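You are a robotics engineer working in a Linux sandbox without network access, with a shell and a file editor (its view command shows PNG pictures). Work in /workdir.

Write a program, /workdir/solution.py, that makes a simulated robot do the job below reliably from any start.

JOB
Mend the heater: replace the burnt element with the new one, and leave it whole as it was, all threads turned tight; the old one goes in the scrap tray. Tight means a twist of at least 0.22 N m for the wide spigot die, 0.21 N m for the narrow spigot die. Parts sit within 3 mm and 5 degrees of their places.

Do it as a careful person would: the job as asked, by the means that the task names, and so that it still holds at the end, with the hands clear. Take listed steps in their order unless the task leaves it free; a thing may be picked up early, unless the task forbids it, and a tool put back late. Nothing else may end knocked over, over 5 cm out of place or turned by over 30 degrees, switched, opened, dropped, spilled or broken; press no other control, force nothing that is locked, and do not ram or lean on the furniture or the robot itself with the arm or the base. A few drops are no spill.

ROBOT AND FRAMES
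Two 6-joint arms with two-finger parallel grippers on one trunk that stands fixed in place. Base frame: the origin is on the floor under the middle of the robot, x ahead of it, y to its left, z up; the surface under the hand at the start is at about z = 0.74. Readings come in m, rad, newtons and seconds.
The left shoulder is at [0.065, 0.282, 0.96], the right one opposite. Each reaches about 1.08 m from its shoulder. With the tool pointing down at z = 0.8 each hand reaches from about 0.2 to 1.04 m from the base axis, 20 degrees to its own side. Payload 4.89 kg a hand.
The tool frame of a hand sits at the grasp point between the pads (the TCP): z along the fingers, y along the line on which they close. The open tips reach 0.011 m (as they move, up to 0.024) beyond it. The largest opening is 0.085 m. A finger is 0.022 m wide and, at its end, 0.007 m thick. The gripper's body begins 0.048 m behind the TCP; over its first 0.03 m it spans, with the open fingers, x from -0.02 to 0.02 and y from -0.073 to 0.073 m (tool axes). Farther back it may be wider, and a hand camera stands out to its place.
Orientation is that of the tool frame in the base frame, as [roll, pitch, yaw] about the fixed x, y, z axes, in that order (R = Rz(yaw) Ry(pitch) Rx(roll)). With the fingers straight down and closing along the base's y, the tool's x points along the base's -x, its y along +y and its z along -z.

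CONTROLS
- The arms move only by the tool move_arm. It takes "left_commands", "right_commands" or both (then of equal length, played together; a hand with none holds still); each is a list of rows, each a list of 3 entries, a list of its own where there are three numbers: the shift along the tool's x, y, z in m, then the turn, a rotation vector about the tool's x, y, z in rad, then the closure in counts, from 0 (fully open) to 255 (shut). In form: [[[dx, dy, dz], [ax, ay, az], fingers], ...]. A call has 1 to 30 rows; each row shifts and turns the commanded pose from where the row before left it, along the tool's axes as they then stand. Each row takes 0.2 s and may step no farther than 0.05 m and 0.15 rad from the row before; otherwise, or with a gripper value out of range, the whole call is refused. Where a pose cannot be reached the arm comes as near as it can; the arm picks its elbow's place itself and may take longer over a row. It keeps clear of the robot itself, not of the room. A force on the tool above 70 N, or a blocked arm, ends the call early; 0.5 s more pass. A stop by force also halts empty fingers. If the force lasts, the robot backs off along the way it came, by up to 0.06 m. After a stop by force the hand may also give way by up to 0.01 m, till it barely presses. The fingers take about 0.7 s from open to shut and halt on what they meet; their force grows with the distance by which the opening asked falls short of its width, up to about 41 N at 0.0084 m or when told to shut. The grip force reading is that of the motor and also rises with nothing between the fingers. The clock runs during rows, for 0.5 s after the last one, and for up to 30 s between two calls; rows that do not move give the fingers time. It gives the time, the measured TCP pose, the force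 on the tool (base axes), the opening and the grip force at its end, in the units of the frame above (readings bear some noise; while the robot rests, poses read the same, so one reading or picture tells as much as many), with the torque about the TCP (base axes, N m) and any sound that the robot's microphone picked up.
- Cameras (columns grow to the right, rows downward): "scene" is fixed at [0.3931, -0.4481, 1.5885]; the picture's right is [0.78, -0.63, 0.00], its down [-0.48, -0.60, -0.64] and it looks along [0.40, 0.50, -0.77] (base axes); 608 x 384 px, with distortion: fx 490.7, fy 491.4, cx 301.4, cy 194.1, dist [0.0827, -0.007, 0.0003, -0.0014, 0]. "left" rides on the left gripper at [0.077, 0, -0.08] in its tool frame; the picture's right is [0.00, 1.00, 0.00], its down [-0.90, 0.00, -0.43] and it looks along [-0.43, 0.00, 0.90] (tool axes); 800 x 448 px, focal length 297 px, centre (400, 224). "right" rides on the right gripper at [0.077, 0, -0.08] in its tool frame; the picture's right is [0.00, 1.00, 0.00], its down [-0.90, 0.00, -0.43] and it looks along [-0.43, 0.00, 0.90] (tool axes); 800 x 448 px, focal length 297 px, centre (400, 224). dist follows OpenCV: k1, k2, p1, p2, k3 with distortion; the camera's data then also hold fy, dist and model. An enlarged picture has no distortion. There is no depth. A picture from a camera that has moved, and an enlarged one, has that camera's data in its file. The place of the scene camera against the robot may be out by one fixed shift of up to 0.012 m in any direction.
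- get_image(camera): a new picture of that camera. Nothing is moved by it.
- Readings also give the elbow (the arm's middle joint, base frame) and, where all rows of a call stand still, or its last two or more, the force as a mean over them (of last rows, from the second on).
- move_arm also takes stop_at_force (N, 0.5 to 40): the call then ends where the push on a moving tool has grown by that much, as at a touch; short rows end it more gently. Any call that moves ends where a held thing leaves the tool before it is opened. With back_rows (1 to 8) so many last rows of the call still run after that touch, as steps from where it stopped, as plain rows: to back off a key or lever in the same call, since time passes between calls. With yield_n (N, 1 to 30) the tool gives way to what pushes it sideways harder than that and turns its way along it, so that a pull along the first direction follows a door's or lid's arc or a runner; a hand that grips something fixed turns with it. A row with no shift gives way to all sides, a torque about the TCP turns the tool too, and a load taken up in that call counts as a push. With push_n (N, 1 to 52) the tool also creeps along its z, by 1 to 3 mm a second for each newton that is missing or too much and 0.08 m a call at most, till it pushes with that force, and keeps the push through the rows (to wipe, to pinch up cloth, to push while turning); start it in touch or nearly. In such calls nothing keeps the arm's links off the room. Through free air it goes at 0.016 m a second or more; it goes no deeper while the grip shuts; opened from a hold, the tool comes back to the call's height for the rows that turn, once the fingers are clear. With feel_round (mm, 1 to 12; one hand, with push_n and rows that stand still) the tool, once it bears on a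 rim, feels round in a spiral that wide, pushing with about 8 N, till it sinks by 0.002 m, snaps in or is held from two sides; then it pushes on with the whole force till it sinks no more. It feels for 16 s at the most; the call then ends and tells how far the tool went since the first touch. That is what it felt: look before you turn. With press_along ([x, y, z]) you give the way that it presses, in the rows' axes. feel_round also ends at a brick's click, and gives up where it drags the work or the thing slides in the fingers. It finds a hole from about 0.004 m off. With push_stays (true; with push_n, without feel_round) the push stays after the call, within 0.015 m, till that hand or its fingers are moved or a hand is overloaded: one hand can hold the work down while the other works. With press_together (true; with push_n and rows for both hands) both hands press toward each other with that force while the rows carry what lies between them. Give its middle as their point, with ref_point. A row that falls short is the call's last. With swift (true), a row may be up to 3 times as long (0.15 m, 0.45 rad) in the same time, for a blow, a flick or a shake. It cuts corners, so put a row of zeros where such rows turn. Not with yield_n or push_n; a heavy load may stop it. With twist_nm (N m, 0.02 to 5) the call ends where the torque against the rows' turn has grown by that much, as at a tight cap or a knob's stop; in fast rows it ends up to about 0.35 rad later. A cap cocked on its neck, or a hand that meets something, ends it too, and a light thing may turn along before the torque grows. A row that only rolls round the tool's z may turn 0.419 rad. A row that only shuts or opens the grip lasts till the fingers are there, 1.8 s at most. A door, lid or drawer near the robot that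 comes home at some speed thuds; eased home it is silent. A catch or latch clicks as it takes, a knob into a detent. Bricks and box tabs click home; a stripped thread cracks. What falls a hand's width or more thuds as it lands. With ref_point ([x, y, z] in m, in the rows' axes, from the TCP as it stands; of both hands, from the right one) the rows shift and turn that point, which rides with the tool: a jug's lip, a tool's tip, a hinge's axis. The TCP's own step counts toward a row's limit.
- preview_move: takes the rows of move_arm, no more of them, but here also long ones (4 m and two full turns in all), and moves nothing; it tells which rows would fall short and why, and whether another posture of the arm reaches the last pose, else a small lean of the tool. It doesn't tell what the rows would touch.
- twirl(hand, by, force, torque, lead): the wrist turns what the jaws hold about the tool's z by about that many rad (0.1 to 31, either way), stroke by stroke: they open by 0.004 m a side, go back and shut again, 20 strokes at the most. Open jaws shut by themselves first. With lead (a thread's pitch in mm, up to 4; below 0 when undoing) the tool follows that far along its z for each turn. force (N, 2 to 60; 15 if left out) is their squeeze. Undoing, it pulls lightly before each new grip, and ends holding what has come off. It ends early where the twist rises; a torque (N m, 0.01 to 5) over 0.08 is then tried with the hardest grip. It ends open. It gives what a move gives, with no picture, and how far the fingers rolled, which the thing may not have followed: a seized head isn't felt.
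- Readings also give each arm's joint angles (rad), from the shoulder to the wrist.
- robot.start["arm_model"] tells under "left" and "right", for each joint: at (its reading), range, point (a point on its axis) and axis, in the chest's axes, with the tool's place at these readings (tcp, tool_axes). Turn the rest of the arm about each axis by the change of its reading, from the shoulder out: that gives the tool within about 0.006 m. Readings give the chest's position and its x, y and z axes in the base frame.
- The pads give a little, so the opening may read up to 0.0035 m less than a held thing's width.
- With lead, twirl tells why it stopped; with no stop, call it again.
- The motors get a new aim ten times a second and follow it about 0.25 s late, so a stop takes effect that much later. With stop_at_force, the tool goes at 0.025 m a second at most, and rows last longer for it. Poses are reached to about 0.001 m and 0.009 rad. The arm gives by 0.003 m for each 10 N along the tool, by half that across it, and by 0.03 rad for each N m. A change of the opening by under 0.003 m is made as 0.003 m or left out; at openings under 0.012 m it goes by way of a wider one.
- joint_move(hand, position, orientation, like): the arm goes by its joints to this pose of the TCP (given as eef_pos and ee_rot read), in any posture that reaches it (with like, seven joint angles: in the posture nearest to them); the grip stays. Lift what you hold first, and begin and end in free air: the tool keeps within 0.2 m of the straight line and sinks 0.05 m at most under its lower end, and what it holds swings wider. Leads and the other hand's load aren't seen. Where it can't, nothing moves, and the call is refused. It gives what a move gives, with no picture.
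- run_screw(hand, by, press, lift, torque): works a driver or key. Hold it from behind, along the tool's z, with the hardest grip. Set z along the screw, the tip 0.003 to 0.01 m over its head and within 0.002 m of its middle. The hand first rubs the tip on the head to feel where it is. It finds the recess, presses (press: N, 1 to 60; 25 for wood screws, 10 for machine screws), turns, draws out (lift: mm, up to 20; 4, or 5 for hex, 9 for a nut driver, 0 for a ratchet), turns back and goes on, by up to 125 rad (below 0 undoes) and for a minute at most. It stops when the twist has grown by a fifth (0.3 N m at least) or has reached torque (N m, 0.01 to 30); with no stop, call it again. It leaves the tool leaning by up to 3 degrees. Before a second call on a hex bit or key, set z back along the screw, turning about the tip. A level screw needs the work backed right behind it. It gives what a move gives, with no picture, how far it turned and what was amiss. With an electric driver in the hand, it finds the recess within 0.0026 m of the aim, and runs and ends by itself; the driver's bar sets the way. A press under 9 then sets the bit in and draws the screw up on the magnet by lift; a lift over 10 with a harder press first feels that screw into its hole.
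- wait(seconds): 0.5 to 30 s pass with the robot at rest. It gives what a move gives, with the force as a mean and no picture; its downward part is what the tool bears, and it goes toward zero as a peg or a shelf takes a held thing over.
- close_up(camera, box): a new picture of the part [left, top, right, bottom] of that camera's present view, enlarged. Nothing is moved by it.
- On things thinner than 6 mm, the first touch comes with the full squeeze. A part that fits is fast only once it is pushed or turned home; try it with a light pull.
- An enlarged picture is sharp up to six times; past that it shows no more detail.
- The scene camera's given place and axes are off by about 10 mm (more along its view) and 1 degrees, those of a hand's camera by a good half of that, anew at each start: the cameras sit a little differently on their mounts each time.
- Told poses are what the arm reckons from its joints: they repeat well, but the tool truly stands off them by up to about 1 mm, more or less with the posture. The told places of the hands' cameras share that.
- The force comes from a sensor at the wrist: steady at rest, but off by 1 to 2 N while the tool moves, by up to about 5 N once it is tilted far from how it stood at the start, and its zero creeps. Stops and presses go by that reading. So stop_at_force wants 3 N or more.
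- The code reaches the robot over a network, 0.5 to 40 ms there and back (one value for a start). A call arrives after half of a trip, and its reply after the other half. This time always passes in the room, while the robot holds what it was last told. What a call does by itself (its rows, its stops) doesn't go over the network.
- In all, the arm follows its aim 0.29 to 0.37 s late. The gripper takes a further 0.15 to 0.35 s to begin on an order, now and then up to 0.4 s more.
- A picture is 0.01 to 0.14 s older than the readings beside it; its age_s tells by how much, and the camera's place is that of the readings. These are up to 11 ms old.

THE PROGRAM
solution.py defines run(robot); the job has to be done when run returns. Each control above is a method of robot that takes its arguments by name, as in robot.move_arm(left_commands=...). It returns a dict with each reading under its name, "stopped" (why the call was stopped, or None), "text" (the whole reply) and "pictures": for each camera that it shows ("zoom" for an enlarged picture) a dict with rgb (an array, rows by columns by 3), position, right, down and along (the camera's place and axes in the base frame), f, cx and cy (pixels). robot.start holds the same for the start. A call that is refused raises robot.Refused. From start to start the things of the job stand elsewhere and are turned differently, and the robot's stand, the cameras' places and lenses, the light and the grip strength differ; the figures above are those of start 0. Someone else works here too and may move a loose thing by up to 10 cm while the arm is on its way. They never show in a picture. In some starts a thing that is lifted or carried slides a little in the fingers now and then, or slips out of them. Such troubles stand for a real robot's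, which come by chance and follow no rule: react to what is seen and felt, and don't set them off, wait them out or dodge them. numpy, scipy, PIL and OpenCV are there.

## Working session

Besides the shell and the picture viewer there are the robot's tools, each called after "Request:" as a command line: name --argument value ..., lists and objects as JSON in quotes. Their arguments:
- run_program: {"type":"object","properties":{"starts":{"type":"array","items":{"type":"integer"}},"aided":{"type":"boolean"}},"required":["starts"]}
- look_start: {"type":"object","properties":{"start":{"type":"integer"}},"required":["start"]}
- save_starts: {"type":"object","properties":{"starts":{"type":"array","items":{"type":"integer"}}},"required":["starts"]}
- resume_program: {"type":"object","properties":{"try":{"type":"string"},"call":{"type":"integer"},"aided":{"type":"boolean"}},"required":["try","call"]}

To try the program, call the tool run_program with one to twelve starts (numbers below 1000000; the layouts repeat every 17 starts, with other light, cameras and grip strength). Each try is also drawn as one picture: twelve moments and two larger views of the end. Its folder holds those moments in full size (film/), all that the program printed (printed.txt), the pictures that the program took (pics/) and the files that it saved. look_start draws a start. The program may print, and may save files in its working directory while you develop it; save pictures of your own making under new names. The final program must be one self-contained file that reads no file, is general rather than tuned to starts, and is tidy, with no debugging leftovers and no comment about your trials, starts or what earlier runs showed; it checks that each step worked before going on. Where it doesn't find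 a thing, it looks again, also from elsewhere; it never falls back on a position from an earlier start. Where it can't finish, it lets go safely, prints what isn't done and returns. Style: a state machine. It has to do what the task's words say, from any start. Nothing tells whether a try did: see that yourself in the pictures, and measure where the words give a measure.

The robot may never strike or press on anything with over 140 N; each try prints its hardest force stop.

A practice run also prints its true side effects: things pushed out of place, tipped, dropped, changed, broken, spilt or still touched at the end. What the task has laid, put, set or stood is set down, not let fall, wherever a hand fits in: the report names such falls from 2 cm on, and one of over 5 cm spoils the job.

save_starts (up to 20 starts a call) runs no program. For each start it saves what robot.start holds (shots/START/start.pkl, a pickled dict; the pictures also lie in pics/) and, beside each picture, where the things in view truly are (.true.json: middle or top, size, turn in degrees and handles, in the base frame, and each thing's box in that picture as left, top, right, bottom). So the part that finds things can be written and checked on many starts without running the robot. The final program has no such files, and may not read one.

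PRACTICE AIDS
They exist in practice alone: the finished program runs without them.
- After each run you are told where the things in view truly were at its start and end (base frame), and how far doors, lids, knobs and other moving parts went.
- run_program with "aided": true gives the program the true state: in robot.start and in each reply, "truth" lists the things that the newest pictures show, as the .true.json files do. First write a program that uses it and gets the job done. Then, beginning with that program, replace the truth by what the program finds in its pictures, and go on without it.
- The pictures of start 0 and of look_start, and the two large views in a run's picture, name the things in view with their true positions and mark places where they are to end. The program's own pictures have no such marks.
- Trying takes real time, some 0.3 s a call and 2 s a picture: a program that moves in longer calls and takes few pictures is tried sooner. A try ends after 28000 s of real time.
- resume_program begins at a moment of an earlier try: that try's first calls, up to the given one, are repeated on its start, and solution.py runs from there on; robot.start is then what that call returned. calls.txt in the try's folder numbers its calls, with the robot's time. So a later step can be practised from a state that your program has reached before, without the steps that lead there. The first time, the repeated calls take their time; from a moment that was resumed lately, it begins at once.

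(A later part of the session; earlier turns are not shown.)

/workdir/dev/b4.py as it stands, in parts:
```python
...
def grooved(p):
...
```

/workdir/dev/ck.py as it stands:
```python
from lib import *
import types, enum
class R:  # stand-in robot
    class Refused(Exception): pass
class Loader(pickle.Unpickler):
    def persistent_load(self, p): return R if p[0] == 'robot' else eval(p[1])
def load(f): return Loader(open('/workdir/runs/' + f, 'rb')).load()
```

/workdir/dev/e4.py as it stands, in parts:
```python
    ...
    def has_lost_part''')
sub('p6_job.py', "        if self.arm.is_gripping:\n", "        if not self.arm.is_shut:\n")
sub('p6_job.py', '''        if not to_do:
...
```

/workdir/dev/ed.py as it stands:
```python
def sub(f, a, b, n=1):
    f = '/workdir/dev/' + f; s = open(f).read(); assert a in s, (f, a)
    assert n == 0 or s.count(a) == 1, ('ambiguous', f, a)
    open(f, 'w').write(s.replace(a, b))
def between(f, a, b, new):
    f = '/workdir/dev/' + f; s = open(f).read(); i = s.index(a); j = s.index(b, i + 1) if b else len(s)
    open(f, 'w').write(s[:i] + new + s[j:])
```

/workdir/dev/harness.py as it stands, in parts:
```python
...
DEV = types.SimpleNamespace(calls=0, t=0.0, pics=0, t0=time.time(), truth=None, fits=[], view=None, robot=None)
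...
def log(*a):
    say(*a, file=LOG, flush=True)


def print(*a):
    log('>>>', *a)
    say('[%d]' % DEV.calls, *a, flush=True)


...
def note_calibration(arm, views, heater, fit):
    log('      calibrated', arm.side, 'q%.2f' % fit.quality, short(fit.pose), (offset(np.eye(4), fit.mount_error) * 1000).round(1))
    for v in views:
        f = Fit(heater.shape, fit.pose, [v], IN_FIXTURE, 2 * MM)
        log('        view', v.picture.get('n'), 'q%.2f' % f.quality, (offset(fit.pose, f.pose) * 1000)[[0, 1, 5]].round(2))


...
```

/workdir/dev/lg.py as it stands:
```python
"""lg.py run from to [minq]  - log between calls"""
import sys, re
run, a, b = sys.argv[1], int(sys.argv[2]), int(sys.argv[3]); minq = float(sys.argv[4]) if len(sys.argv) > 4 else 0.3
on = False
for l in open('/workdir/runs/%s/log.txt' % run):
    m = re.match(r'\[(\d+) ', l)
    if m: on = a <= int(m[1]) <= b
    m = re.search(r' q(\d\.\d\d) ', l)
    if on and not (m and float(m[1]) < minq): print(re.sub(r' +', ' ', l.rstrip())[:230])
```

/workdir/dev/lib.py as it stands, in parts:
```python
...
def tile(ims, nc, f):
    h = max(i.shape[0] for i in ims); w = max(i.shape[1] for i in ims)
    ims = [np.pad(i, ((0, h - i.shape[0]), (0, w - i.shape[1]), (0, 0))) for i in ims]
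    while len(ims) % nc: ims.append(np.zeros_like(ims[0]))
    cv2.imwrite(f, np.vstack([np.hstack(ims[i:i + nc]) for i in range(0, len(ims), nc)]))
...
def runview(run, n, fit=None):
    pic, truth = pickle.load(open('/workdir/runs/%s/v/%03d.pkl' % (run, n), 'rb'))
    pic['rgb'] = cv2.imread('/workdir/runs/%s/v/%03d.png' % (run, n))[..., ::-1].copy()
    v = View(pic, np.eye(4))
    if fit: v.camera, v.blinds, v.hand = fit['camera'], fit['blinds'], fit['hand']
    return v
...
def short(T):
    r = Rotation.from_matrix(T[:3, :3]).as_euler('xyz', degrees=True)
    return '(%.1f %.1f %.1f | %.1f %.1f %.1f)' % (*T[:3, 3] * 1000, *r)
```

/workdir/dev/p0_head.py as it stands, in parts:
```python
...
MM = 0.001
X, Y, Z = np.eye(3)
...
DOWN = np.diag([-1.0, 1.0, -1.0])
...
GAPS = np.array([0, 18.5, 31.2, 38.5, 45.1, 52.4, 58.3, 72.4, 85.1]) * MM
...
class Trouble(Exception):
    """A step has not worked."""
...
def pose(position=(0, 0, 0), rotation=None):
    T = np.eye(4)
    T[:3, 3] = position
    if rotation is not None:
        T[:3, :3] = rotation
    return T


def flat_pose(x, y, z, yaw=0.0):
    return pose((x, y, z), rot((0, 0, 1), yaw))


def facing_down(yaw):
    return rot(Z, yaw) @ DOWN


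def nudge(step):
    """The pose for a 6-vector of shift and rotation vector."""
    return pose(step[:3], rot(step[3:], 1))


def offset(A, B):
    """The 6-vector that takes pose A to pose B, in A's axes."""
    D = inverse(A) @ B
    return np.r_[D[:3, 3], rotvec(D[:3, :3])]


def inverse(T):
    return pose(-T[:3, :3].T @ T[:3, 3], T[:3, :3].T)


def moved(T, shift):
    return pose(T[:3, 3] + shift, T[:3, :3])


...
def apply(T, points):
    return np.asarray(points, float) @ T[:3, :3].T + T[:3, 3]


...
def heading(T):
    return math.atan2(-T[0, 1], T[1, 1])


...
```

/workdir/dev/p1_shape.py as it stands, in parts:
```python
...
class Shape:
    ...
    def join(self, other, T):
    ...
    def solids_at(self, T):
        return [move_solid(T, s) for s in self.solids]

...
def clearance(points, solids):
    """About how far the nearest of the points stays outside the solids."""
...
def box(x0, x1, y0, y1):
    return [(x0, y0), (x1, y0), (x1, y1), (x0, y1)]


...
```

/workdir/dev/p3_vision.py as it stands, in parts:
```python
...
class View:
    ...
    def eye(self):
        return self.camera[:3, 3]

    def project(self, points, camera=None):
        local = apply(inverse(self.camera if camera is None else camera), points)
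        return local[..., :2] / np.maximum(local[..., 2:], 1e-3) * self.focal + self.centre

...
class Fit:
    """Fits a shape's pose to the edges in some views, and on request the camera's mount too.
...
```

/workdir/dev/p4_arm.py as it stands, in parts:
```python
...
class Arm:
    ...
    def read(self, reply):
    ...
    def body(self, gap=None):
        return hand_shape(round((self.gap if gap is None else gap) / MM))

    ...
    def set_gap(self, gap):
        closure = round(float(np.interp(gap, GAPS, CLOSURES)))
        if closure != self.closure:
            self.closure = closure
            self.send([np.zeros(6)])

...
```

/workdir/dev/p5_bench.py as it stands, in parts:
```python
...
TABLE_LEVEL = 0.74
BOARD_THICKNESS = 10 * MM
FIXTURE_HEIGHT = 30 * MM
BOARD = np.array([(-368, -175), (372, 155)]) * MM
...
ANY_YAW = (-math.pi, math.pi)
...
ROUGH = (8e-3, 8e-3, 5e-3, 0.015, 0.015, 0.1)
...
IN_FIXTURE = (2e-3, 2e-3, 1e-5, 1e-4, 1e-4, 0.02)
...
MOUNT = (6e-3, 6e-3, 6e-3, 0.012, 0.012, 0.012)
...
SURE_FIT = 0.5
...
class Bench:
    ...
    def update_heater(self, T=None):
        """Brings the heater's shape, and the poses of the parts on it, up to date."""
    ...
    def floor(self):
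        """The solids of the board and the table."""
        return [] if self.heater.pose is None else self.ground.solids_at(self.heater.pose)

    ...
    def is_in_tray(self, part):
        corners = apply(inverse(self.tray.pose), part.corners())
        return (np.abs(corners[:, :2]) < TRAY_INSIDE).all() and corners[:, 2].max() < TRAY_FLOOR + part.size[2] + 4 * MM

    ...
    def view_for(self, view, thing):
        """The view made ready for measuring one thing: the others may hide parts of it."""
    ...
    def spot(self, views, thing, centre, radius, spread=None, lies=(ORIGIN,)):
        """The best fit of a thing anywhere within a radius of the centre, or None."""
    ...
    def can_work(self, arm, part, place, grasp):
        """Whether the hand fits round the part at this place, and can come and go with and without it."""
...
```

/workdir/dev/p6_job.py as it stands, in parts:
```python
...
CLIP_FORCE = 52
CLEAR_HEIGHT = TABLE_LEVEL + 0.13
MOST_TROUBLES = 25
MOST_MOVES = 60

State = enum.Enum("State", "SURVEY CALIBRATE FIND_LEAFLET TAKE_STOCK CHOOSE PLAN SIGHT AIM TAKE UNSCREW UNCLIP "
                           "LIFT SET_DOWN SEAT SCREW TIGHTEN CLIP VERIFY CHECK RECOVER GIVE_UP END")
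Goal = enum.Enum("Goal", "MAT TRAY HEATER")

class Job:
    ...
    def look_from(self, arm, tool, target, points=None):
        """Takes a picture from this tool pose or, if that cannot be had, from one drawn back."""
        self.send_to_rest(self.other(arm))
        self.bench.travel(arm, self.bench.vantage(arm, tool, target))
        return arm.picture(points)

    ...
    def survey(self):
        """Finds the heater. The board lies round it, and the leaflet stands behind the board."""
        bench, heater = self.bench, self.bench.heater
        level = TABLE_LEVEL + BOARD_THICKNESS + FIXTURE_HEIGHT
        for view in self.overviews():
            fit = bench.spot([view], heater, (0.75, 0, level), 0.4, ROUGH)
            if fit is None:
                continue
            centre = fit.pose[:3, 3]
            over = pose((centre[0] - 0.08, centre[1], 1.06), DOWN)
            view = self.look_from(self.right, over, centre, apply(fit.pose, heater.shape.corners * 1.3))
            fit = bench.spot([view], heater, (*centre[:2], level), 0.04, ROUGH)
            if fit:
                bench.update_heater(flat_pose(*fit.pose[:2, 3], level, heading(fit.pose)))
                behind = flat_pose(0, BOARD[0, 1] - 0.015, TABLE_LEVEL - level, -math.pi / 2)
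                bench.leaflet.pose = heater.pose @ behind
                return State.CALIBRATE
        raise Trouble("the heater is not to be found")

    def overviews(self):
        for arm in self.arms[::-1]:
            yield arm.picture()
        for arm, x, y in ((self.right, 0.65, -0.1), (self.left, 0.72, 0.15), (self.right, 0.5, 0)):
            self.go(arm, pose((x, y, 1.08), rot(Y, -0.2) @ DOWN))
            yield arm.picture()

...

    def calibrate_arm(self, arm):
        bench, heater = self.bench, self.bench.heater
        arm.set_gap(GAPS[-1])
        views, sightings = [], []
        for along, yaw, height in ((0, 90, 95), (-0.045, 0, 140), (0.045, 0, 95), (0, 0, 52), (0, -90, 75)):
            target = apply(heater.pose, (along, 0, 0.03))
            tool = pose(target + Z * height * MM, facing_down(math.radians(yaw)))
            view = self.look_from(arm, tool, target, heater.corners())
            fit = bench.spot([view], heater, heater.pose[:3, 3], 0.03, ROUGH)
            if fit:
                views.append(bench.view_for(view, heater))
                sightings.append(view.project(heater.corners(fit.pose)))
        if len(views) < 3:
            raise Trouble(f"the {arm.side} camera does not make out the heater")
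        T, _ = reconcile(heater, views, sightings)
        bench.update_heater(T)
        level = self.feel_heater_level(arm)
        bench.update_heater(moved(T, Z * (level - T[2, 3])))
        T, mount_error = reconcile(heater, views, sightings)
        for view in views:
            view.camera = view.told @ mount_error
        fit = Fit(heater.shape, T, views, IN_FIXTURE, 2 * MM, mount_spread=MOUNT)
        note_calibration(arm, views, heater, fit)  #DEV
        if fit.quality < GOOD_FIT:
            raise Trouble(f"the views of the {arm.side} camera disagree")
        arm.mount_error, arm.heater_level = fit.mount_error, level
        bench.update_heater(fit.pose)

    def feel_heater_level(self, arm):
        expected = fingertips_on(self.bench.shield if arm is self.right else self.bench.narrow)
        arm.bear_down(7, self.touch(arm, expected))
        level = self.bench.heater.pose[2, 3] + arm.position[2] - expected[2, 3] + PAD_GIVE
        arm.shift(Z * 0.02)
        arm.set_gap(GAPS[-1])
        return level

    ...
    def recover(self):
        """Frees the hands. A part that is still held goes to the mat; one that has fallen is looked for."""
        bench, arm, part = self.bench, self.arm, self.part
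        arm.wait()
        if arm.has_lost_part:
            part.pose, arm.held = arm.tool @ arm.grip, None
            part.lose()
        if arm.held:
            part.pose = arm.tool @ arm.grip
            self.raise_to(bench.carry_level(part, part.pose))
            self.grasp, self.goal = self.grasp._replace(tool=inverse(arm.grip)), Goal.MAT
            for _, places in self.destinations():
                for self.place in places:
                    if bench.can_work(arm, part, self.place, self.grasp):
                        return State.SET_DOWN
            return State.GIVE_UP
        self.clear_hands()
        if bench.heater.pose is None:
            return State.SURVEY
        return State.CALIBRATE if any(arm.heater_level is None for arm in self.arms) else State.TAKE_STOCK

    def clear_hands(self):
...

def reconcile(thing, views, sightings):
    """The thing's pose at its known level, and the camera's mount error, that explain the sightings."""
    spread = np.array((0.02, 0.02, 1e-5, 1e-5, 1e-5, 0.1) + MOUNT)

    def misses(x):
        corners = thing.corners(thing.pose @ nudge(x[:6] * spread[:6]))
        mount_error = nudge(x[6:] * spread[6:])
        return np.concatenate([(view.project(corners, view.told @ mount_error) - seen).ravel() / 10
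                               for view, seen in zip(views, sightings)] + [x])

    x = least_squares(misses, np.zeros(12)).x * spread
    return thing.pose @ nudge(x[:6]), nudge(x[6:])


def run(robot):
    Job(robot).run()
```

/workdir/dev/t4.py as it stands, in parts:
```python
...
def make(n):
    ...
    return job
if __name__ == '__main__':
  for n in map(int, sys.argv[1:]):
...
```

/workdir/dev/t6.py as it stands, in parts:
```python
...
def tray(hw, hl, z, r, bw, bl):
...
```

```bash
cd /workdir/dev; cp -r /workdir/dev /tmp/dev_backup_017 2>/dev/null; python3 - <<'E'
from ed import *
sub('p6_job.py', '''CLEAR_HEIGHT = TABLE_LEVEL + 0.13
''', '''CLEAR_HEIGHT = TABLE_LEVEL + 0.13
HEATER_LEVEL = TABLE_LEVEL + BOARD_THICKNESS + FIXTURE_HEIGHT
''')
sub('p6_job.py', '''MOST_MOVES = 60
''', '''MOST_MOVES = 60

# How much too high or low a thing may seem to a camera whose mount is not yet known.
FALSE_LEVELS = [pose(Z * z * MM) for z in range(-20, 21, 5)]
''')
between('p6_job.py', '''        level = TABLE_LEVEL + BOARD_THICKNESS + FIXTURE_HEIGHT
        for view''', '    def overviews', '''        heater.yaws = ANY_YAW
        for view in self.overviews():
            fit = bench.spot([view], heater, (0.75, 0, HEATER_LEVEL), 0.4, ROUGH, FALSE_LEVELS[1::3])
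            if fit is None:
                continue
            centre = fit.pose[:3, 3]
            over = pose((centre[0] - 0.08, centre[1], 1.06), DOWN)
            view = self.look_from(self.right, over, centre, apply(fit.pose, heater.shape.corners * 1.3))
            fit = bench.spot([view], heater, (*centre[:2], HEATER_LEVEL), 0.05, ROUGH, FALSE_LEVELS)
            if fit and fit.quality > SURE_FIT:
                yaw = heading(fit.pose)
                heater.yaws = (yaw - 0.06, yaw + 0.06)
                bench.update_heater(flat_pose(*fit.pose[:2, 3], HEATER_LEVEL, yaw))
                behind = flat_pose(0, BOARD[0, 1] - 0.015, TABLE_LEVEL - HEATER_LEVEL, -math.pi / 2)
                bench.leaflet.pose = heater.pose @ behind
                return State.CALIBRATE
        raise Trouble("the heater is not to be found")

''')
between('p6_job.py', '    def calibrate_arm', '    def feel_heater_level', '''    def calibrate_arm(self, arm):
        bench, heater = self.bench, self.bench.heater
        arm.set_gap(GAPS[-1])
        views, sightings = [], []
        for along, yaw, height in ((0, 90, 95), (-0.045, 0, 140), (0.045, 0, 95), (0, 0, 52), (0, -90, 75)):
            target = apply(heater.pose, (along, 0, 0.03))
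            tool = pose(target + Z * (height + 7 * len(self.troubles)) * MM, facing_down(math.radians(yaw)))
            view = self.look_from(arm, tool, target, heater.corners())
            fit = bench.spot([view], heater, heater.pose[:3, 3], 0.04, ROUGH, FALSE_LEVELS)
            if fit and fit.quality > SURE_FIT:
                views.append(bench.view_for(view, heater))
                sightings.append(view.project(heater.corners(fit.pose)))
        if len(views) < 3:
            raise Trouble(f"the {arm.side} camera does not make out the heater")
        bench.update_heater(reconcile(heater, heater.pose, views, sightings).pose)
        level = self.feel_heater_level(arm)
        fit = reconcile(heater, moved(heater.pose, Z * (level - heater.pose[2, 3])), views, sightings)
        note_calibration(arm, views, heater, fit)  #DEV
        arm.mount_error, arm.heater_level = fit.mount_error, level
        bench.update_heater(fit.pose)

''')
between('p6_job.py', 'def reconcile', 'def run(robot)', '''def reconcile(thing, guess, views, sightings):
    """Fits the thing's pose, at the level of the guess, and the camera's mount to all sightings at once."""
    spread = np.array((0.02, 0.02, 1e-5, 1e-5, 1e-5, 0.1) + MOUNT)

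    def misses(x):
        corners = thing.corners(guess @ nudge(x[:6] * spread[:6]))
        mount_error = nudge(x[6:] * spread[6:])
        return np.concatenate([(view.project(corners, view.told @ mount_error) - seen).ravel() / 10
                               for view, seen in zip(views, sightings)] + [x])

    x = least_squares(misses, np.zeros(12), loss="soft_l1").x * spread
    for view in views:
        view.camera = view.told @ nudge(x[6:])
    fit = Fit(thing.shape, guess @ nudge(x[:6]), views, IN_FIXTURE, 2 * MM, mount_spread=MOUNT)
    if fit.quality < SURE_FIT:
        raise Trouble(f"the views of the {thing.name} disagree")
    return fit


''')
sub('p6_job.py', '''        if bench.heater.pose is None:
            return State.SURVEY
        return State.CALIBRATE if any(arm.heater_level is None for arm in self.arms) else State.TAKE_STOCK
''', '''        return State.SURVEY if any(arm.heater_level is None for arm in self.arms) else State.TAKE_STOCK
''')
E
cat > tcal.py <<'E'
"""offline survey+calibration on recorded pictures with extra mount errors"""
from t4 import *
import re
def pics(run):
    L = open('/workdir/runs/%s/log.txt' % run).read()
    sv = [int(x) for x in re.findall(r'fit p(\d+) heater +ROUGH q0\.[5-9]', L.split('CALIBRATE')[0])]
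    cal = re.findall(r'calibrated (\w+) q\S+ \((\S+) (\S+) (\S+) .*\[(.*)\]', L)
    return sv[0], sv[-1], cal
rng = np.random.default_rng(int(sys.argv[1]))
for run in sys.argv[2:]:
    job = make(0); b = job.bench; h = b.heater
    b.new.pose = b.tray.pose = b.leaflet.pose = None
    a, c, cal = pics(run)
    errs = {s: np.array(e.split(), float) / 1000 for s, *_, e in cal}
    errs.setdefault('right', np.array([-2.3, -2.2, 12.1, -4.9, 3.5, -4.1]) / 1000)
    want = {s: np.r_[rng.uniform(-.013, .013, 2), rng.choice([-1, 1]) * rng.uniform(.012, .021), rng.uniform(-.02, .02, 3)] for s in errs}
    def view(n, s):
        v = runview(run, n); v.told = v.told @ nudge(errs[s]) @ inverse(nudge(want[s])); v.camera = v.told
        return v
    t0 = time.time(); h.pose = None; b.update_heater(); h.yaws = ANY_YAW
    f1 = b.spot([view(a, 'right')], h, (.75, 0, HEATER_LEVEL), .4, ROUGH, FALSE_LEVELS[1::3]); t1 = time.time() - t0
    f2 = f1 and b.spot([view(c, 'right')], h, (*f1.pose[:2, 3], HEATER_LEVEL), .05, ROUGH, FALSE_LEVELS)
    print(run, 'survey', f1 and 'q%.2f' % f1.quality, f2 and 'q%.2f %s' % (f2.quality, short(f2.pose)), '%.0fs %.0fs' % (t1, time.time() - t0))
    if not f2: continue
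    yaw = heading(f2.pose); h.yaws = (yaw - .06, yaw + .06); b.update_heater(flat_pose(*f2.pose[:2, 3], HEATER_LEVEL, yaw))
    for s, first in (('left', c + 1), ('right', c + 6)):
        views, seen, qs = [], [], []
        for n in range(first, first + 5):
            v = view(n, s); f = b.spot([v], h, h.pose[:3, 3], .04, ROUGH, FALSE_LEVELS); qs.append(f.quality if f else 0)
            if f and f.quality > SURE_FIT: views.append(b.view_for(v, h)); seen.append(v.project(h.corners(f.pose)))
        try:
            f = reconcile(h, h.pose, views, seen); b.update_heater(f.pose)
            print('   ', s, np.round(qs, 2), 'q%.2f' % f.quality, short(f.pose), 'want', (want[s] * 1000).round(0), 'miss', ((offset(np.eye(4), f.mount_error) - want[s]) * 1000).round(1))
        except Exception as e: print('   ', s, np.round(qs, 2), 'FAIL', e)
E
(python3 tcal.py 1 017_start12 017_start1 017_start4 017_start6 017_start7 016_start0 016_start2 016_start3 > /tmp/c1.txt 2>&1 &  python3 tcal.py 2 017_start8 017_start9 017_start11 017_start14 017_start16 016_start5 016_start10 016_start13 016_start15 > /tmp/c2.txt 2>&1; wait); cat /tmp/c1.txt /tmp/c2.txt
```

```text
Traceback (most recent call last):
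  File "/workdir/dev/tcal.py", line 13, in <module>
    a, c, cal = pics(run)
                ~~~~^^^^^
  File "/workdir/dev/tcal.py", line 8, in pics
    return sv[0], sv[-1], cal
           ~~^^^
IndexError: list index out of range
Traceback (most recent call last):
  File "/workdir/dev/tcal.py", line 13, in <module>
    a, c, cal = pics(run)
                ~~~~^^^^^
  File "/workdir/dev/tcal.py", line 8, in pics
    return sv[0], sv[-1], cal
           ~~^^^
IndexError: list index out of range
```

```bash
cd /workdir/dev; sed -i "s/L.split('CALIBRATE')\[0\]/L.split('CALIBRATE')[0]/; s/r'fit p(\\\\d+) heater +ROUGH q0/r'fit p(\\\\d+) heater +ROUGH +q0/" tcal.py; grep -n "sv = " tcal.py
(python3 tcal.py 1 017_start12 017_start1 017_start4 017_start6 017_start7 016_start0 016_start2 016_start3 > /tmp/c1.txt 2>&1 &  python3 tcal.py 2 017_start8 017_start9 017_start11 017_start14 017_start16 016_start5 016_start10 016_start13 016_start15 > /tmp/c2.txt 2>&1; wait); cat /tmp/c1.txt /tmp/c2.txt
```

```text
6:    sv = [int(x) for x in re.findall(r'fit p(\d+) heater +ROUGH +q0\.[5-9]', L.split('CALIBRATE')[0])]
Traceback (most recent call last):
  File "/workdir/dev/tcal.py", line 21, in <module>
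    f1 = b.spot([view(a, 'right')], h, (.75, 0, HEATER_LEVEL), .4, ROUGH, FALSE_LEVELS[1::3]); t1 = time.time() - t0
  File "/workdir/dev/p5_bench.py", line 298, in spot
    fit = self.fit(views, thing, (T, spread), reach=5 * MM) if spread else self.fit_loose(views, thing, T)
          ~~~~~~~~^^^^^^^^^^^^^^^^^^^^^^^^^^^^^^^^^^^^^^^^^
  File "/workdir/dev/p5_bench.py", line 267, in fit
    note_fit(views, thing, guess, spread, fit)  #DEV
    ^^^^^^^^
NameError: name 'note_fit' is not defined
Traceback (most recent call last):
  File "/workdir/dev/tcal.py", line 21, in <module>
    f1 = b.spot([view(a, 'right')], h, (.75, 0, HEATER_LEVEL), .4, ROUGH, FALSE_LEVELS[1::3]); t1 = time.time() - t0
  File "/workdir/dev/p5_bench.py", line 298, in spot
    fit = self.fit(views, thing, (T, spread), reach=5 * MM) if spread else self.fit_loose(views, thing, T)
          ~~~~~~~~^^^^^^^^^^^^^^^^^^^^^^^^^^^^^^^^^^^^^^^^^
  File "/workdir/dev/p5_bench.py", line 267, in fit
    note_fit(views, thing, guess, spread, fit)  #DEV
    ^^^^^^^^
NameError: name 'note_fit' is not defined
```

```bash
cd /workdir/dev; sed -i '2a note_fit = note = note_calibration = note_state = lambda *a: None' lib.py; head -4 lib.py
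export OMP_NUM_THREADS=1 OPENBLAS_NUM_THREADS=1; (python3 tcal.py 1 017_start12 017_start1 017_start4 017_start6 017_start7 016_start0 016_start2 016_start3 > /tmp/c1.txt 2>&1 &  python3 tcal.py 2 017_start8 017_start9 017_start11 017_start14 017_start16 016_start5 016_start10 016_start13 016_start15 > /tmp/c2.txt 2>&1; wait); cat /tmp/c1.txt /tmp/c2.txt
```

```text
import glob, pickle, os, sys
for _f in sorted(glob.glob('/workdir/dev/p[0-9]_*.py')): exec(compile(open(_f).read(), _f, 'exec'))
note_fit = note = note_calibration = note_state = lambda *a: None
np.set_printoptions(precision=4, suppress=True, linewidth=160)
017_start12 survey q0.75 q0.82 (892.3 42.4 772.1 | -0.4 -0.1 89.8) 4s 5s
    left [0.87 0.79 0.71 0.65 0.83] q0.77 (884.1 40.8 780.0 | 0.0 0.0 89.8) want [  0.  12. -21.  -8.  -3.  13.] miss [ 0.1  0.5 -1.   0.1 -0.2  0.1]
    right [0.77 0.86 0.84 0.66 0.7 ] q0.76 (884.2 40.0 780.0 | 0.0 0.0 89.6) want [ -2.   1. -12.  10.   2.  -7.] miss [ 1.  -0.3  0.6  1.1 -5.4  8.4]
017_start1 survey q0.75 q0.82 (702.5 26.7 771.7 | -0.7 1.0 90.0) 3s 5s
    left [0.88 0.74 0.7  0.7  0.82] q0.74 (683.3 40.2 780.0 | 0.0 0.0 89.9) want [  7.  -5. -13.  -4. -12. -10.] miss [ 0.7  1.2 -0.6  4.6 -4.   1.8]
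    right [0.89 0.75 0.71 0.73 0.82] q0.77 (683.7 40.5 780.0 | 0.0 -0.0 90.0) want [  7.  -6. -16.  19.  18.   9.] miss [-0.  -0.1  0.1 -0.  -0.1 -0. ]
017_start4 survey q0.75 q0.83 (732.6 33.1 757.9 | 1.2 -0.2 90.0) 3s 5s
    left [0.79 0.74 0.7  0.74 0.81] q0.75 (733.9 39.7 780.0 | 0.0 -0.0 90.1) want [  1.  -6.  21.   1. -15.   5.] miss [ 0.  -0.1  0.1  0.  -0.  -0. ]
    right [0.89 0.75 0.71 0.8  0.8 ] q0.78 (733.9 39.8 780.0 | 0.0 -0.0 90.0) want [  7.   3. -20. -18.   1.  -2.] miss [-0.   0.   0.  -0.1 -0.1 -0. ]
017_start6 survey q0.57 q0.77 (676.7 36.5 792.2 | -0.5 0.6 90.3) 5s 6s
    left [0.88 0.78 0.72 0.75 0.83] q0.79 (684.0 39.7 780.0 | 0.0 -0.0 90.1) want [-11.   4.  17. -10.  14.   0.] miss [ 0.  -0.2  0.6  0.   0.   0.1]
    right [0.84 0.7  0.63 0.69 0.81] q0.73 (684.3 39.9 780.0 | 0.0 0.0 89.8) want [ 0.  7. 13. 13.  7. 11.] miss [-0.  -0.1  0.3 -0.   0.  -0. ]
017_start7 survey q0.62 q0.81 (696.5 37.3 773.4 | -0.1 0.6 90.4) 5s 6s
    left [0.87 0.79 0.72 0.74 0.79] q0.78 (684.3 40.5 780.0 | 0.0 -0.0 89.9) want [ -8.   8. -13.  14.  14.  15.] miss [ 0.  -0.  -0.1  0.  -0.  -0.1]
    right [0.87 0.75 0.72 0.77 0.8 ] q0.77 (684.0 40.2 780.0 | 0.0 -0.0 89.9) want [ -1.  -6. -12.   6.   9.  13.] miss [ 0.  -0.1  0.2 -0.1 -0.1 -0.1]
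016_start0 survey None None 4s 4s
016_start2 survey q0.70 q0.78 (617.9 54.5 788.1 | 0.7 -0.2 90.6) 4s 5s
    left [0.87 0.75 0.72 0.7  0.82] q0.77 (633.8 40.2 780.0 | 0.0 0.0 90.3) want [  8.  10. -14.  11. -12.  13.] miss [ 0.   0.1 -0.1 -0.  -0.   0. ]
    right [0.85 0.73 0.66 0.68 0.8 ] q0.73 (633.9 40.4 780.0 | 0.0 0.0 89.9) want [-11.   8.  13.  -5.  -7.   8.] miss [ 0.  -0.1  0.1  0.  -0.  -0. ]
016_start3 survey q0.68 q0.85 (685.1 36.1 760.8 | 0.3 0.9 89.8) 5s 7s
    left [0.8  0.68 0.64 0.69 0.76] q0.71 (684.0 39.8 780.0 | 0.0 0.0 89.9) want [ -8.  -3.  14.  -3. -16.   5.] miss [ 0.  -0.1  0.2 -0.  -0.  -0. ]
    right [0.89 0.75 0.75 0.77 0.78] q0.79 (684.0 39.6 780.0 | 0.0 0.0 89.9) want [ -3.   6. -18.  -3.  15.   5.] miss [ 0.   0.2 -0.3 -0.1 -0.  -0. ]
017_start8 survey q0.62 q0.82 (782.7 56.4 800.4 | -0.0 -0.6 90.2) 5s 7s
    left [0.89 0.79 0.73 0.79 0.83] q0.81 (784.2 40.0 780.0 | 0.0 0.0 90.2) want [ -6.  -5. -13.   4.   9. -12.] miss [ 0.  -0.3  0.5 -0.   0.1 -0.1]
    right [0.84 0.79 0.77 0.82 0.81] q0.80 (784.1 40.0 780.0 | 0.0 0.0 90.0) want [-12.  -6.  18.   2. -14.  -3.] miss [-0.  -0.1  0.2  0.  -0.1 -0. ]
017_start9 survey q0.55 q0.73 (777.7 47.8 800.7 | -0.4 -0.0 91.3) 5s 6s
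    left [0.8  0.73 0.73 0.77 0.81] q0.77 (784.1 40.4 780.0 | 0.0 -0.0 90.0) want [  4.  -2. -21.   7.  -4. -13.] miss [-0.  -0.2  0.4  0.   0.   0.1]
    right [0.83 0.67 0.64 0.7  0.76] q0.71 (783.8 41.0 780.0 | 0.0 -0.0 90.1) want [-4.  0. 20. 11. -7. 17.] miss [-0.  -0.2  0.5  0.1 -0.  -0. ]
017_start11 survey q0.52 q0.73 (737.0 -20.4 764.8 | 0.3 0.4 90.9) 5s 7s
    left [0.88 0.73 0.73 0.73 0.79] q0.77 (734.4 -10.1 780.0 | 0.0 0.0 89.9) want [ -1.   5.  13. -12.  15.   7.] miss [-0.  -0.2  0.4  0.   0.  -0. ]
    right [0.83 0.66 0.63 0.67 0.72] q0.70 (733.9 -10.3 780.0 | 0.0 0.0 90.2) want [  9.   4. -16.   1.   4.  14.] miss [-0.   0.1 -0.2 -0.  -0.1 -0. ]
017_start14 survey q0.72 q0.82 (728.2 36.0 790.9 | 1.2 0.4 89.5) 4s 5s
    left [0.89 0.77 0.76 0.79 0.81] q0.80 (733.6 40.7 780.0 | 0.0 0.0 90.1) want [ -2.  10. -19.  -0.   8.  -6.] miss [-0.  -0.4  0.8  0.   0.   0.1]
    right [0.88 0.77 0.76 0.79 0.79] q0.80 (733.7 39.6 780.0 | 0.0 0.0 89.8) want [  1.  -7.  13. -18.   8.  -2.] miss [ 0.   0.5 -1.1  0.  -0.   0. ]
017_start16 survey q0.55 q0.73 (699.0 -46.7 773.8 | 0.1 -1.2 89.2) 4s 6s
    left [0.85 0.7  0.67 0.73 0.78] q0.74 (684.2 -60.0 780.0 | 0.0 0.0 90.0) want [ 10.   9. -21.   4.  11.  -4.] miss [ 0.  -0.1  0.4  0.1  0.   0. ]
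    right [0.84 0.68 0.64 0.7  0.74] q0.71 (684.9 -60.6 780.0 | 0.0 -0.0 89.8) want [ -8.  -9. -14.   4. -15. -19.] miss [ 0.  -0.3  0.7  0.  -0.1  0. ]
016_start5 survey q0.65 q0.80 (739.2 26.6 764.7 | 0.2 0.5 89.3) 4s 6s
    left [0.87 0.77 0.72 0.79 0.81] q0.78 (733.9 39.7 780.0 | 0.0 0.0 90.0) want [  9. -10. -16.   5.   0.  17.] miss [ 0.  -0.  -0.  -0.1  0.  -0.1]
    right [0.87 0.72 0.69 0.75 0.81] q0.76 (734.0 40.0 780.0 | 0.0 -0.0 90.2) want [  7.   2. -18.   0.  19. -11.] miss [ 0.  -0.3  0.7 -0.   0.  -0. ]
016_start10 survey q0.69 q0.79 (797.1 52.2 765.8 | 1.1 -0.4 91.4) 5s 6s
    left [0.75 0.65 0.62 0.65 0.74] q0.68 (783.8 39.5 780.0 | 0.0 0.0 89.7) want [  5.   1. -15.  17.  11. -19.] miss [-0.  -0.   0.1  0.   0.  -0. ]
    right [0.82 0.73 0.69 0.77 0.81] q0.76 (783.7 39.8 780.0 | 0.0 0.0 89.9) want [ -5. -13. -19. -16. -18.  19.] miss [ 0.  -0.1  0.4  0.  -0.1 -0. ]
016_start13 survey q0.81 q0.80 (694.5 -52.9 767.9 | 0.8 0.2 89.4) 4s 5s
    left [0.75 0.68 0.65 0.67 0.75] q0.69 (684.1 -59.6 780.0 | 0.0 0.0 90.1) want [ -1.  -5. -16.  -5.   1. -20.] miss [ 0.   0.5 -0.9 -0.  -0.1 -0. ]
    right [0.87 0.75 0.69 0.73 0.81] q0.76 (684.1 -59.9 780.0 | 0.0 0.0 89.9) want [ -9.  -8. -16.  -8.   5.  -9.] miss [-0.  -0.1  0.2  0.  -0.  -0. ]
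016_start15 survey q0.69 q0.80 (648.5 -7.6 767.5 | -0.6 0.9 90.4) 5s 6s
    left [0.88 0.74 0.72 0.75 0.83] q0.78 (634.3 -10.4 780.0 | 0.0 0.0 90.0) want [ 11.  12. -14.   3.  11. -17.] miss [ 0.  -0.2  0.3  0.  -0.1 -0.1]
    right [0.86 0.73 0.69 0.73 0.79] q0.75 (634.3 -9.8 780.0 | 0.0 -0.0 90.1) want [ -8.  -1. -18.  16.  15.  12.] miss [ 0.  -0.1  0.4 -0.   0.  -0. ]
```

```bash
cd /workdir/dev; sed -i 's/(height + 7 \* len(self.troubles)) \* MM/(height + len(self.troubles) % 4 * 7) * MM/' p6_job.py; python3 lg.py 016_start0 0 8 0.0 | grep fit | head; export OMP_NUM_THREADS=1; python3 tcal.py 5 016_start0 016_start0 016_start0 | grep survey
for s in 1 14; do echo == $s; python3 lg.py 017_start$s 0 2000 0.45 | grep -v -e "^ truth" -e view | grep -B14 -m1 "no hand" | cut -c1-150; done; for s in 6 7 8 11; do ls ../runs/017_start$s/ck | sort -n | tail -3 | tr '\n' ' '; echo; done
```

```text
 fit p1 heater ROUGH q0.61 s0.65 (783.8 42.8 780.9 | 0.3 -0.2 89.8) d=[ 1.5 4.2 0.9 4.6 -3.9 48. ] col=[224 179 79]
 fit p1 heater ROUGH q0.08 s1.00 (746.0 -121.7 780.5 | 0.0 -0.2 -116.0) d=[ 0.6 -0.2 0.5 0.3 -2.9 1.6] col=[52 37 24]
 fit p1 heater ROUGH q0.08 s1.00 (733.7 -126.4 780.9 | 0.2 0.1 -117.2) d=[ 1.3 -0.1 0.9 3.9 1.7 32.3] col=[52 38 26]
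 fit p1 heater ROUGH q0.16 s0.84 (771.5 6.0 779.6 | -0.2 -0.0 70.7) d=[ 2.6 1.1 -0.4 -2.6 -0.2 17.2] col=[92 71 31]
 fit p1 heater ROUGH q0.13 s1.00 (752.6 -107.7 778.5 | 0.2 -0.3 -105.1) d=[ 0.4 0.5 -1.5 4.2 -5.2 -10.4] col=[101 74 56]
 fit p1 heater ROUGH q0.17 s0.81 (774.3 17.3 778.1 | 0.2 0.3 65.4) d=[ 0.3 -0.6 -1.9 3.1 5. -24.1] col=[93 70 31]
 fit p2 heater ROUGH q0.76 s1.00 (782.1 45.3 777.0 | 0.5 -0.5 89.8) d=[-0.7 -0.3 -3. 8.7 -9. -4.1] col=[187 150 77]
 fit p3 heater ROUGH q0.85 s0.94 (782.5 33.5 784.5 | -0.2 0.5 89.6) d=[-3. -2.3 4.5 -2.9 8.3 -6.3] col=[140 112 59]
 fit p4 heater ROUGH q0.72 s1.00 (776.8 41.5 784.3 | 0.8 0.2 89.6) d=[-0.9 3.3 4.3 14.2 4.1 -6.4] col=[158 129 68]
 fit p5 heater ROUGH q0.67 s1.00 (776.8 41.9 784.8 | 0.8 0.2 89.6) d=[ 1.4 3.3 4.8 13.2 4.1 -6.5] col=[129 102 47]
016_start0 survey None None 4s 4s
016_start0 survey None None 4s 4s
016_start0 survey None None 4s 4s
== 1
 fit p31 heat shield IN_GRIP q0.81 s0.89 (684.3 -27.4 820.0 | 0.0 -0.1 90.5) d=[-0. 0.3 0.2 0.7 -0.2 -3.9] col=[108 125 121]
[196 t331 r502] SET_DOWN heat shield MAT right
 CHAOS drop heat shield at row 2 of 10
>>> SET_DOWN: the heat shield has slipped out of the fingers
[199 t336 r508] RECOVER heat shield MAT right
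[200 t338 r509] TAKE_STOCK heat shield MAT right
 fit p32 heat shield ASKEW q0.57 s1.00 (617.1 -38.1 733.0 | -6.6 -2.5 90.7) d=[ -0.5 -5.3 -17.2 -114.6 -43.7 9.8] col=[217 233 235]
 fit p33 heat shield ASKEW q0.56 s1.00 (614.9 -46.3 744.4 | -0.3 8.6 90.2) d=[ -0.7 1. -5.8 -4.7 150. 3.9] col=[152 172 172]
 fit p34 heat shield ASKEW q0.68 s1.00 (615.3 -33.6 739.4 | 1.0 -6.2 90.0) d=[ -2. 0.6 -10.8 18. -108.9 1.2] col=[130 150 149]
 fit p34 heat shield ASKEW q0.47 s0.95 (635.4 -32.0 742.6 | 0.4 -7.5 89.7) d=[ 1.6 0.4 -7.6 7. -131.7 -4. ] col=[148 169 170]
 fit p32,33,34 heat shield ASKEW q0.81 s1.00 (615.4 -39.4 774.8 | 173.5 -0.4 90.2) d=[ -1.8 -0.4 -2.1 -114. 7.6 -3.6] col=[176 197 196]
 fit p35,36 heat shield ASKEW q0.84 s1.00 (615.6 -40.3 770.0 | -179.7 0.2 90.2) d=[ -0.9 -0.4 4.8 119. -10.6 -0.7] col=[111 147 154]
[211 t379 r567] CHOOSE heat shield MAT right
[211 t379 r567] PLAN heat shield MAT right
>>> PLAN: no hand can take the heat shield
== 14
 fit p32 wide die IN_GRIP q0.72 s0.76 (735.0 39.8 820.6 | 0.1 0.2 150.1) d=[-0.3 0. -0.2 -0.6 -0.7 0. ] col=[111 91 63]
 fit p32 wide die SLID q0.72 s0.75 (734.7 40.0 820.2 | -0.1 -0.2 150.1) d=[ 0.1 -0.1 -0.6 -4.3 -8.5 -0.1] col=[110 91 63]
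[174 t282 r374] SET_DOWN wide die MAT left
 CHAOS drop wide die at row 13 of 29
>>> SET_DOWN: the wide die has slipped out of the fingers
[177 t290 r384] RECOVER wide die MAT left
[178 t291 r386] TAKE_STOCK wide die MAT left
 fit p33,34,35 wide die ASKEW q0.60 s0.89 (686.9 175.8 772.6 | 95.4 -71.8 53.1) d=[ 1.9 -2.6 -1.9 -78.9 -56.5 0. ] col=[188 150 76]
 fit p33,34,35 wide die ASKEW q0.60 s0.90 (687.0 175.8 772.4 | 92.8 53.9 59.8) d=[ -0.2 1.3 -0.4 -48.5 70.7 0. ] col=[191 152 81]
 fit p33,34,35 wide die ASKEW q0.60 s0.89 (686.9 175.8 772.6 | 179.7 88.3 147.6) d=[ -0.9 -0.6 -1. -12.2 29.3 -0. ] col=[188 150 76]
 fit p33,34,35 wide die ASKEW q0.59 s0.89 (687.0 175.8 772.4 | 91.7 -0.1 57.6) d=[ 1. 0.7 -0.5 29.3 80.9 -0. ] col=[188 150 76]
 fit p36,37 wide die ASKEW q0.70 s0.84 (687.1 175.5 771.7 | -179.8 87.1 147.6) d=[ 0.8 -0.2 0.3 7.7 21.4 0. ] col=[168 133 63]
[189 t337 r455] CHOOSE wide die MAT left
[189 t337 r455] PLAN wide die MAT left
>>> PLAN: no hand can take the wide die
904_CHOOSE.pkl 904_PLAN.pkl 904_RECOVER.pkl 
409_PLAN.pkl 409_RECOVER.pkl 409_TAKE_STOCK.pkl 
536_PLAN.pkl 536_RECOVER.pkl 536_TAKE_STOCK.pkl 
321_PLAN.pkl 321_RECOVER.pkl 321_TAKE_STOCK.pkl 
```

```bash
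cd /workdir/dev; cat > why.py <<'E'
"""why.py RUN/ck/X.pkl ... : top view and the reasons against grasps"""
from ck import *
import collections
def top(job, extra=(), title=''):
    b = job.bench; im = np.full((620, 520, 3), 255, np.uint8); c = b.heater.pose[:3, 3]
    def px(p): return np.c_[260 + (p[:, 0] - c[0]) * 900, 310 - (p[:, 1] - c[1]) * 800].astype(np.int32)
    def px(p): return np.c_[260 + (p[:, 0] - c[0]) * 800, 310 - (p[:, 1] - c[1]) * 800].astype(np.int32)
    cv2.polylines(im, [px(apply(b.heater.pose, np.c_[box(*BOARD.T.ravel()), np.zeros(4)]))], True, (200, 200, 200))
    cv2.polylines(im, [px(apply(b.heater.pose, b.fixture.corners[:4]))], True, (120, 120, 120))
    for t, col in [(b.heater, (0, 0, 0)), (b.tray, (0, 0, 255)), (b.leaflet, (0, 150, 0))] + [(p, (255, 0, 0) if p is job.part else (150, 80, 150)) for p in b.parts if not p.mounted]:
        if t.pose is not None:
            for q in px(apply(t.pose, t.shape.points)): cv2.circle(im, tuple(map(int, q)), 1, col, -1)
    for pts, col in extra:
        for q in px(pts): cv2.circle(im, tuple(map(int, q)), 0, col, -1)
    cv2.putText(im, title, (5, 15), 0, .5, (0, 0, 0))
    return im
def reasons(job):
    b, part = job.bench, job.part; C = collections.Counter()
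    for g in part.grasps:
        tool = part.pose @ g.tool
        if tool[2, 2] > -0.42: C['steep'] += 1; continue
        arm = job.right; before, hand = tool @ pose(-Z * g.backing), arm.body(g.opening).points
        pts = np.vstack([apply(tool, hand), apply(before, hand), apply(tool, arm.body(g.width).points)])
        why = [t.name for t in b.parts + [b.tray] if t is not part and t.pose is not None and clearance(pts, t.shape.solids_at(t.pose)) < .5 * MM]
        why += ['fixture'] * bool(clearance(pts, b.grooved.solids_at(b.heater.pose) + b.fixture.solids_at(b.heater.pose)) < .5 * MM)
        why += ['floor'] * bool(clearance(pts, b.floor()) < .5 * MM) + ['self'] * bool(clearance(apply(g.tool, hand), part.shape.solids) < .5 * MM)
        if not why: why = ['ok' if any(b.can_work(a, part, part.pose, g) for a in job.arms) else 'reach/leaflet']
        C[' + '.join(why)] += 1
    return dict(C)
if __name__ == '__main__':
    ims = []
    for f in sys.argv[1:]:
        job, *_ = load(f); p = job.part; b = job.bench
        print(f, p.name, short(p.pose), job.goal, 'in tray', b.is_in_tray(p), reasons(job))
        print('    in tray frame', short(inverse(b.tray.pose) @ p.pose), np.abs(apply(inverse(b.tray.pose), p.corners())).max(0))
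        ims.append(top(job, title=f))
    tile(ims, 4, '/workdir/pics/why.png')
E
python3 why.py 017_start6/ck/904_PLAN.pkl 017_start7/ck/409_PLAN.pkl 017_start8/ck/536_PLAN.pkl 017_start11/ck/321_PLAN.pkl; python3 -c "import mujoco" 
```

```text
017_start6/ck/904_PLAN.pkl burnt element (596.1 -177.9 770.7 | -90.7 2.1 39.3) Goal.TRAY in tray False {'steep': 72}
    in tray frame (3.3 108.3 20.0 | -90.7 2.1 -32.3) [0.1388 0.1313 0.0401]
017_start7/ck/409_PLAN.pkl flat plate (623.1 54.8 749.3 | -0.0 -0.0 87.0) Goal.MAT in tray False {'new element + wide die + fixture': 52, 'new element + fixture': 20, 'new element + wide die + fixture + floor': 86, 'new element + fixture + floor': 16, 'new element + wide die + narrow die + fixture + floor': 16, 'new element + heat shield + wide die + fixture + floor': 6, 'new element + heat shield + fixture + floor': 4, 'new element + wide die + narrow die + fixture + floor + self': 4, 'burnt element + new element + heat shield + wide die + scrap tray + fixture + floor': 4, 'burnt element + new element + heat shield + scrap tray + fixture + floor': 4, 'new element + wide die + scrap tray + fixture + floor + self': 4}
    in tray frame (257.1 -22.8 -1.5 | 0.0 0.0 -2.6) [0.355  0.0476 0.0086]
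017_start8/ck/536_PLAN.pkl new element (804.0 -85.1 767.2 | 78.2 1.0 70.8) Goal.MAT in tray False {'steep': 72}
    in tray frame (118.2 -105.5 16.3 | 78.2 1.0 -19.2) [0.2656 0.1645 0.0403]
017_start11/ck/321_PLAN.pkl burnt element (660.3 -320.7 751.2 | -0.0 -0.0 91.9) Goal.TRAY in tray True {'scrap tray': 64, 'scrap tray + floor': 8}
    in tray frame (-67.4 -10.7 1.3 | -0.1 0.0 1.7) [0.0886 0.0308 0.0233]
```

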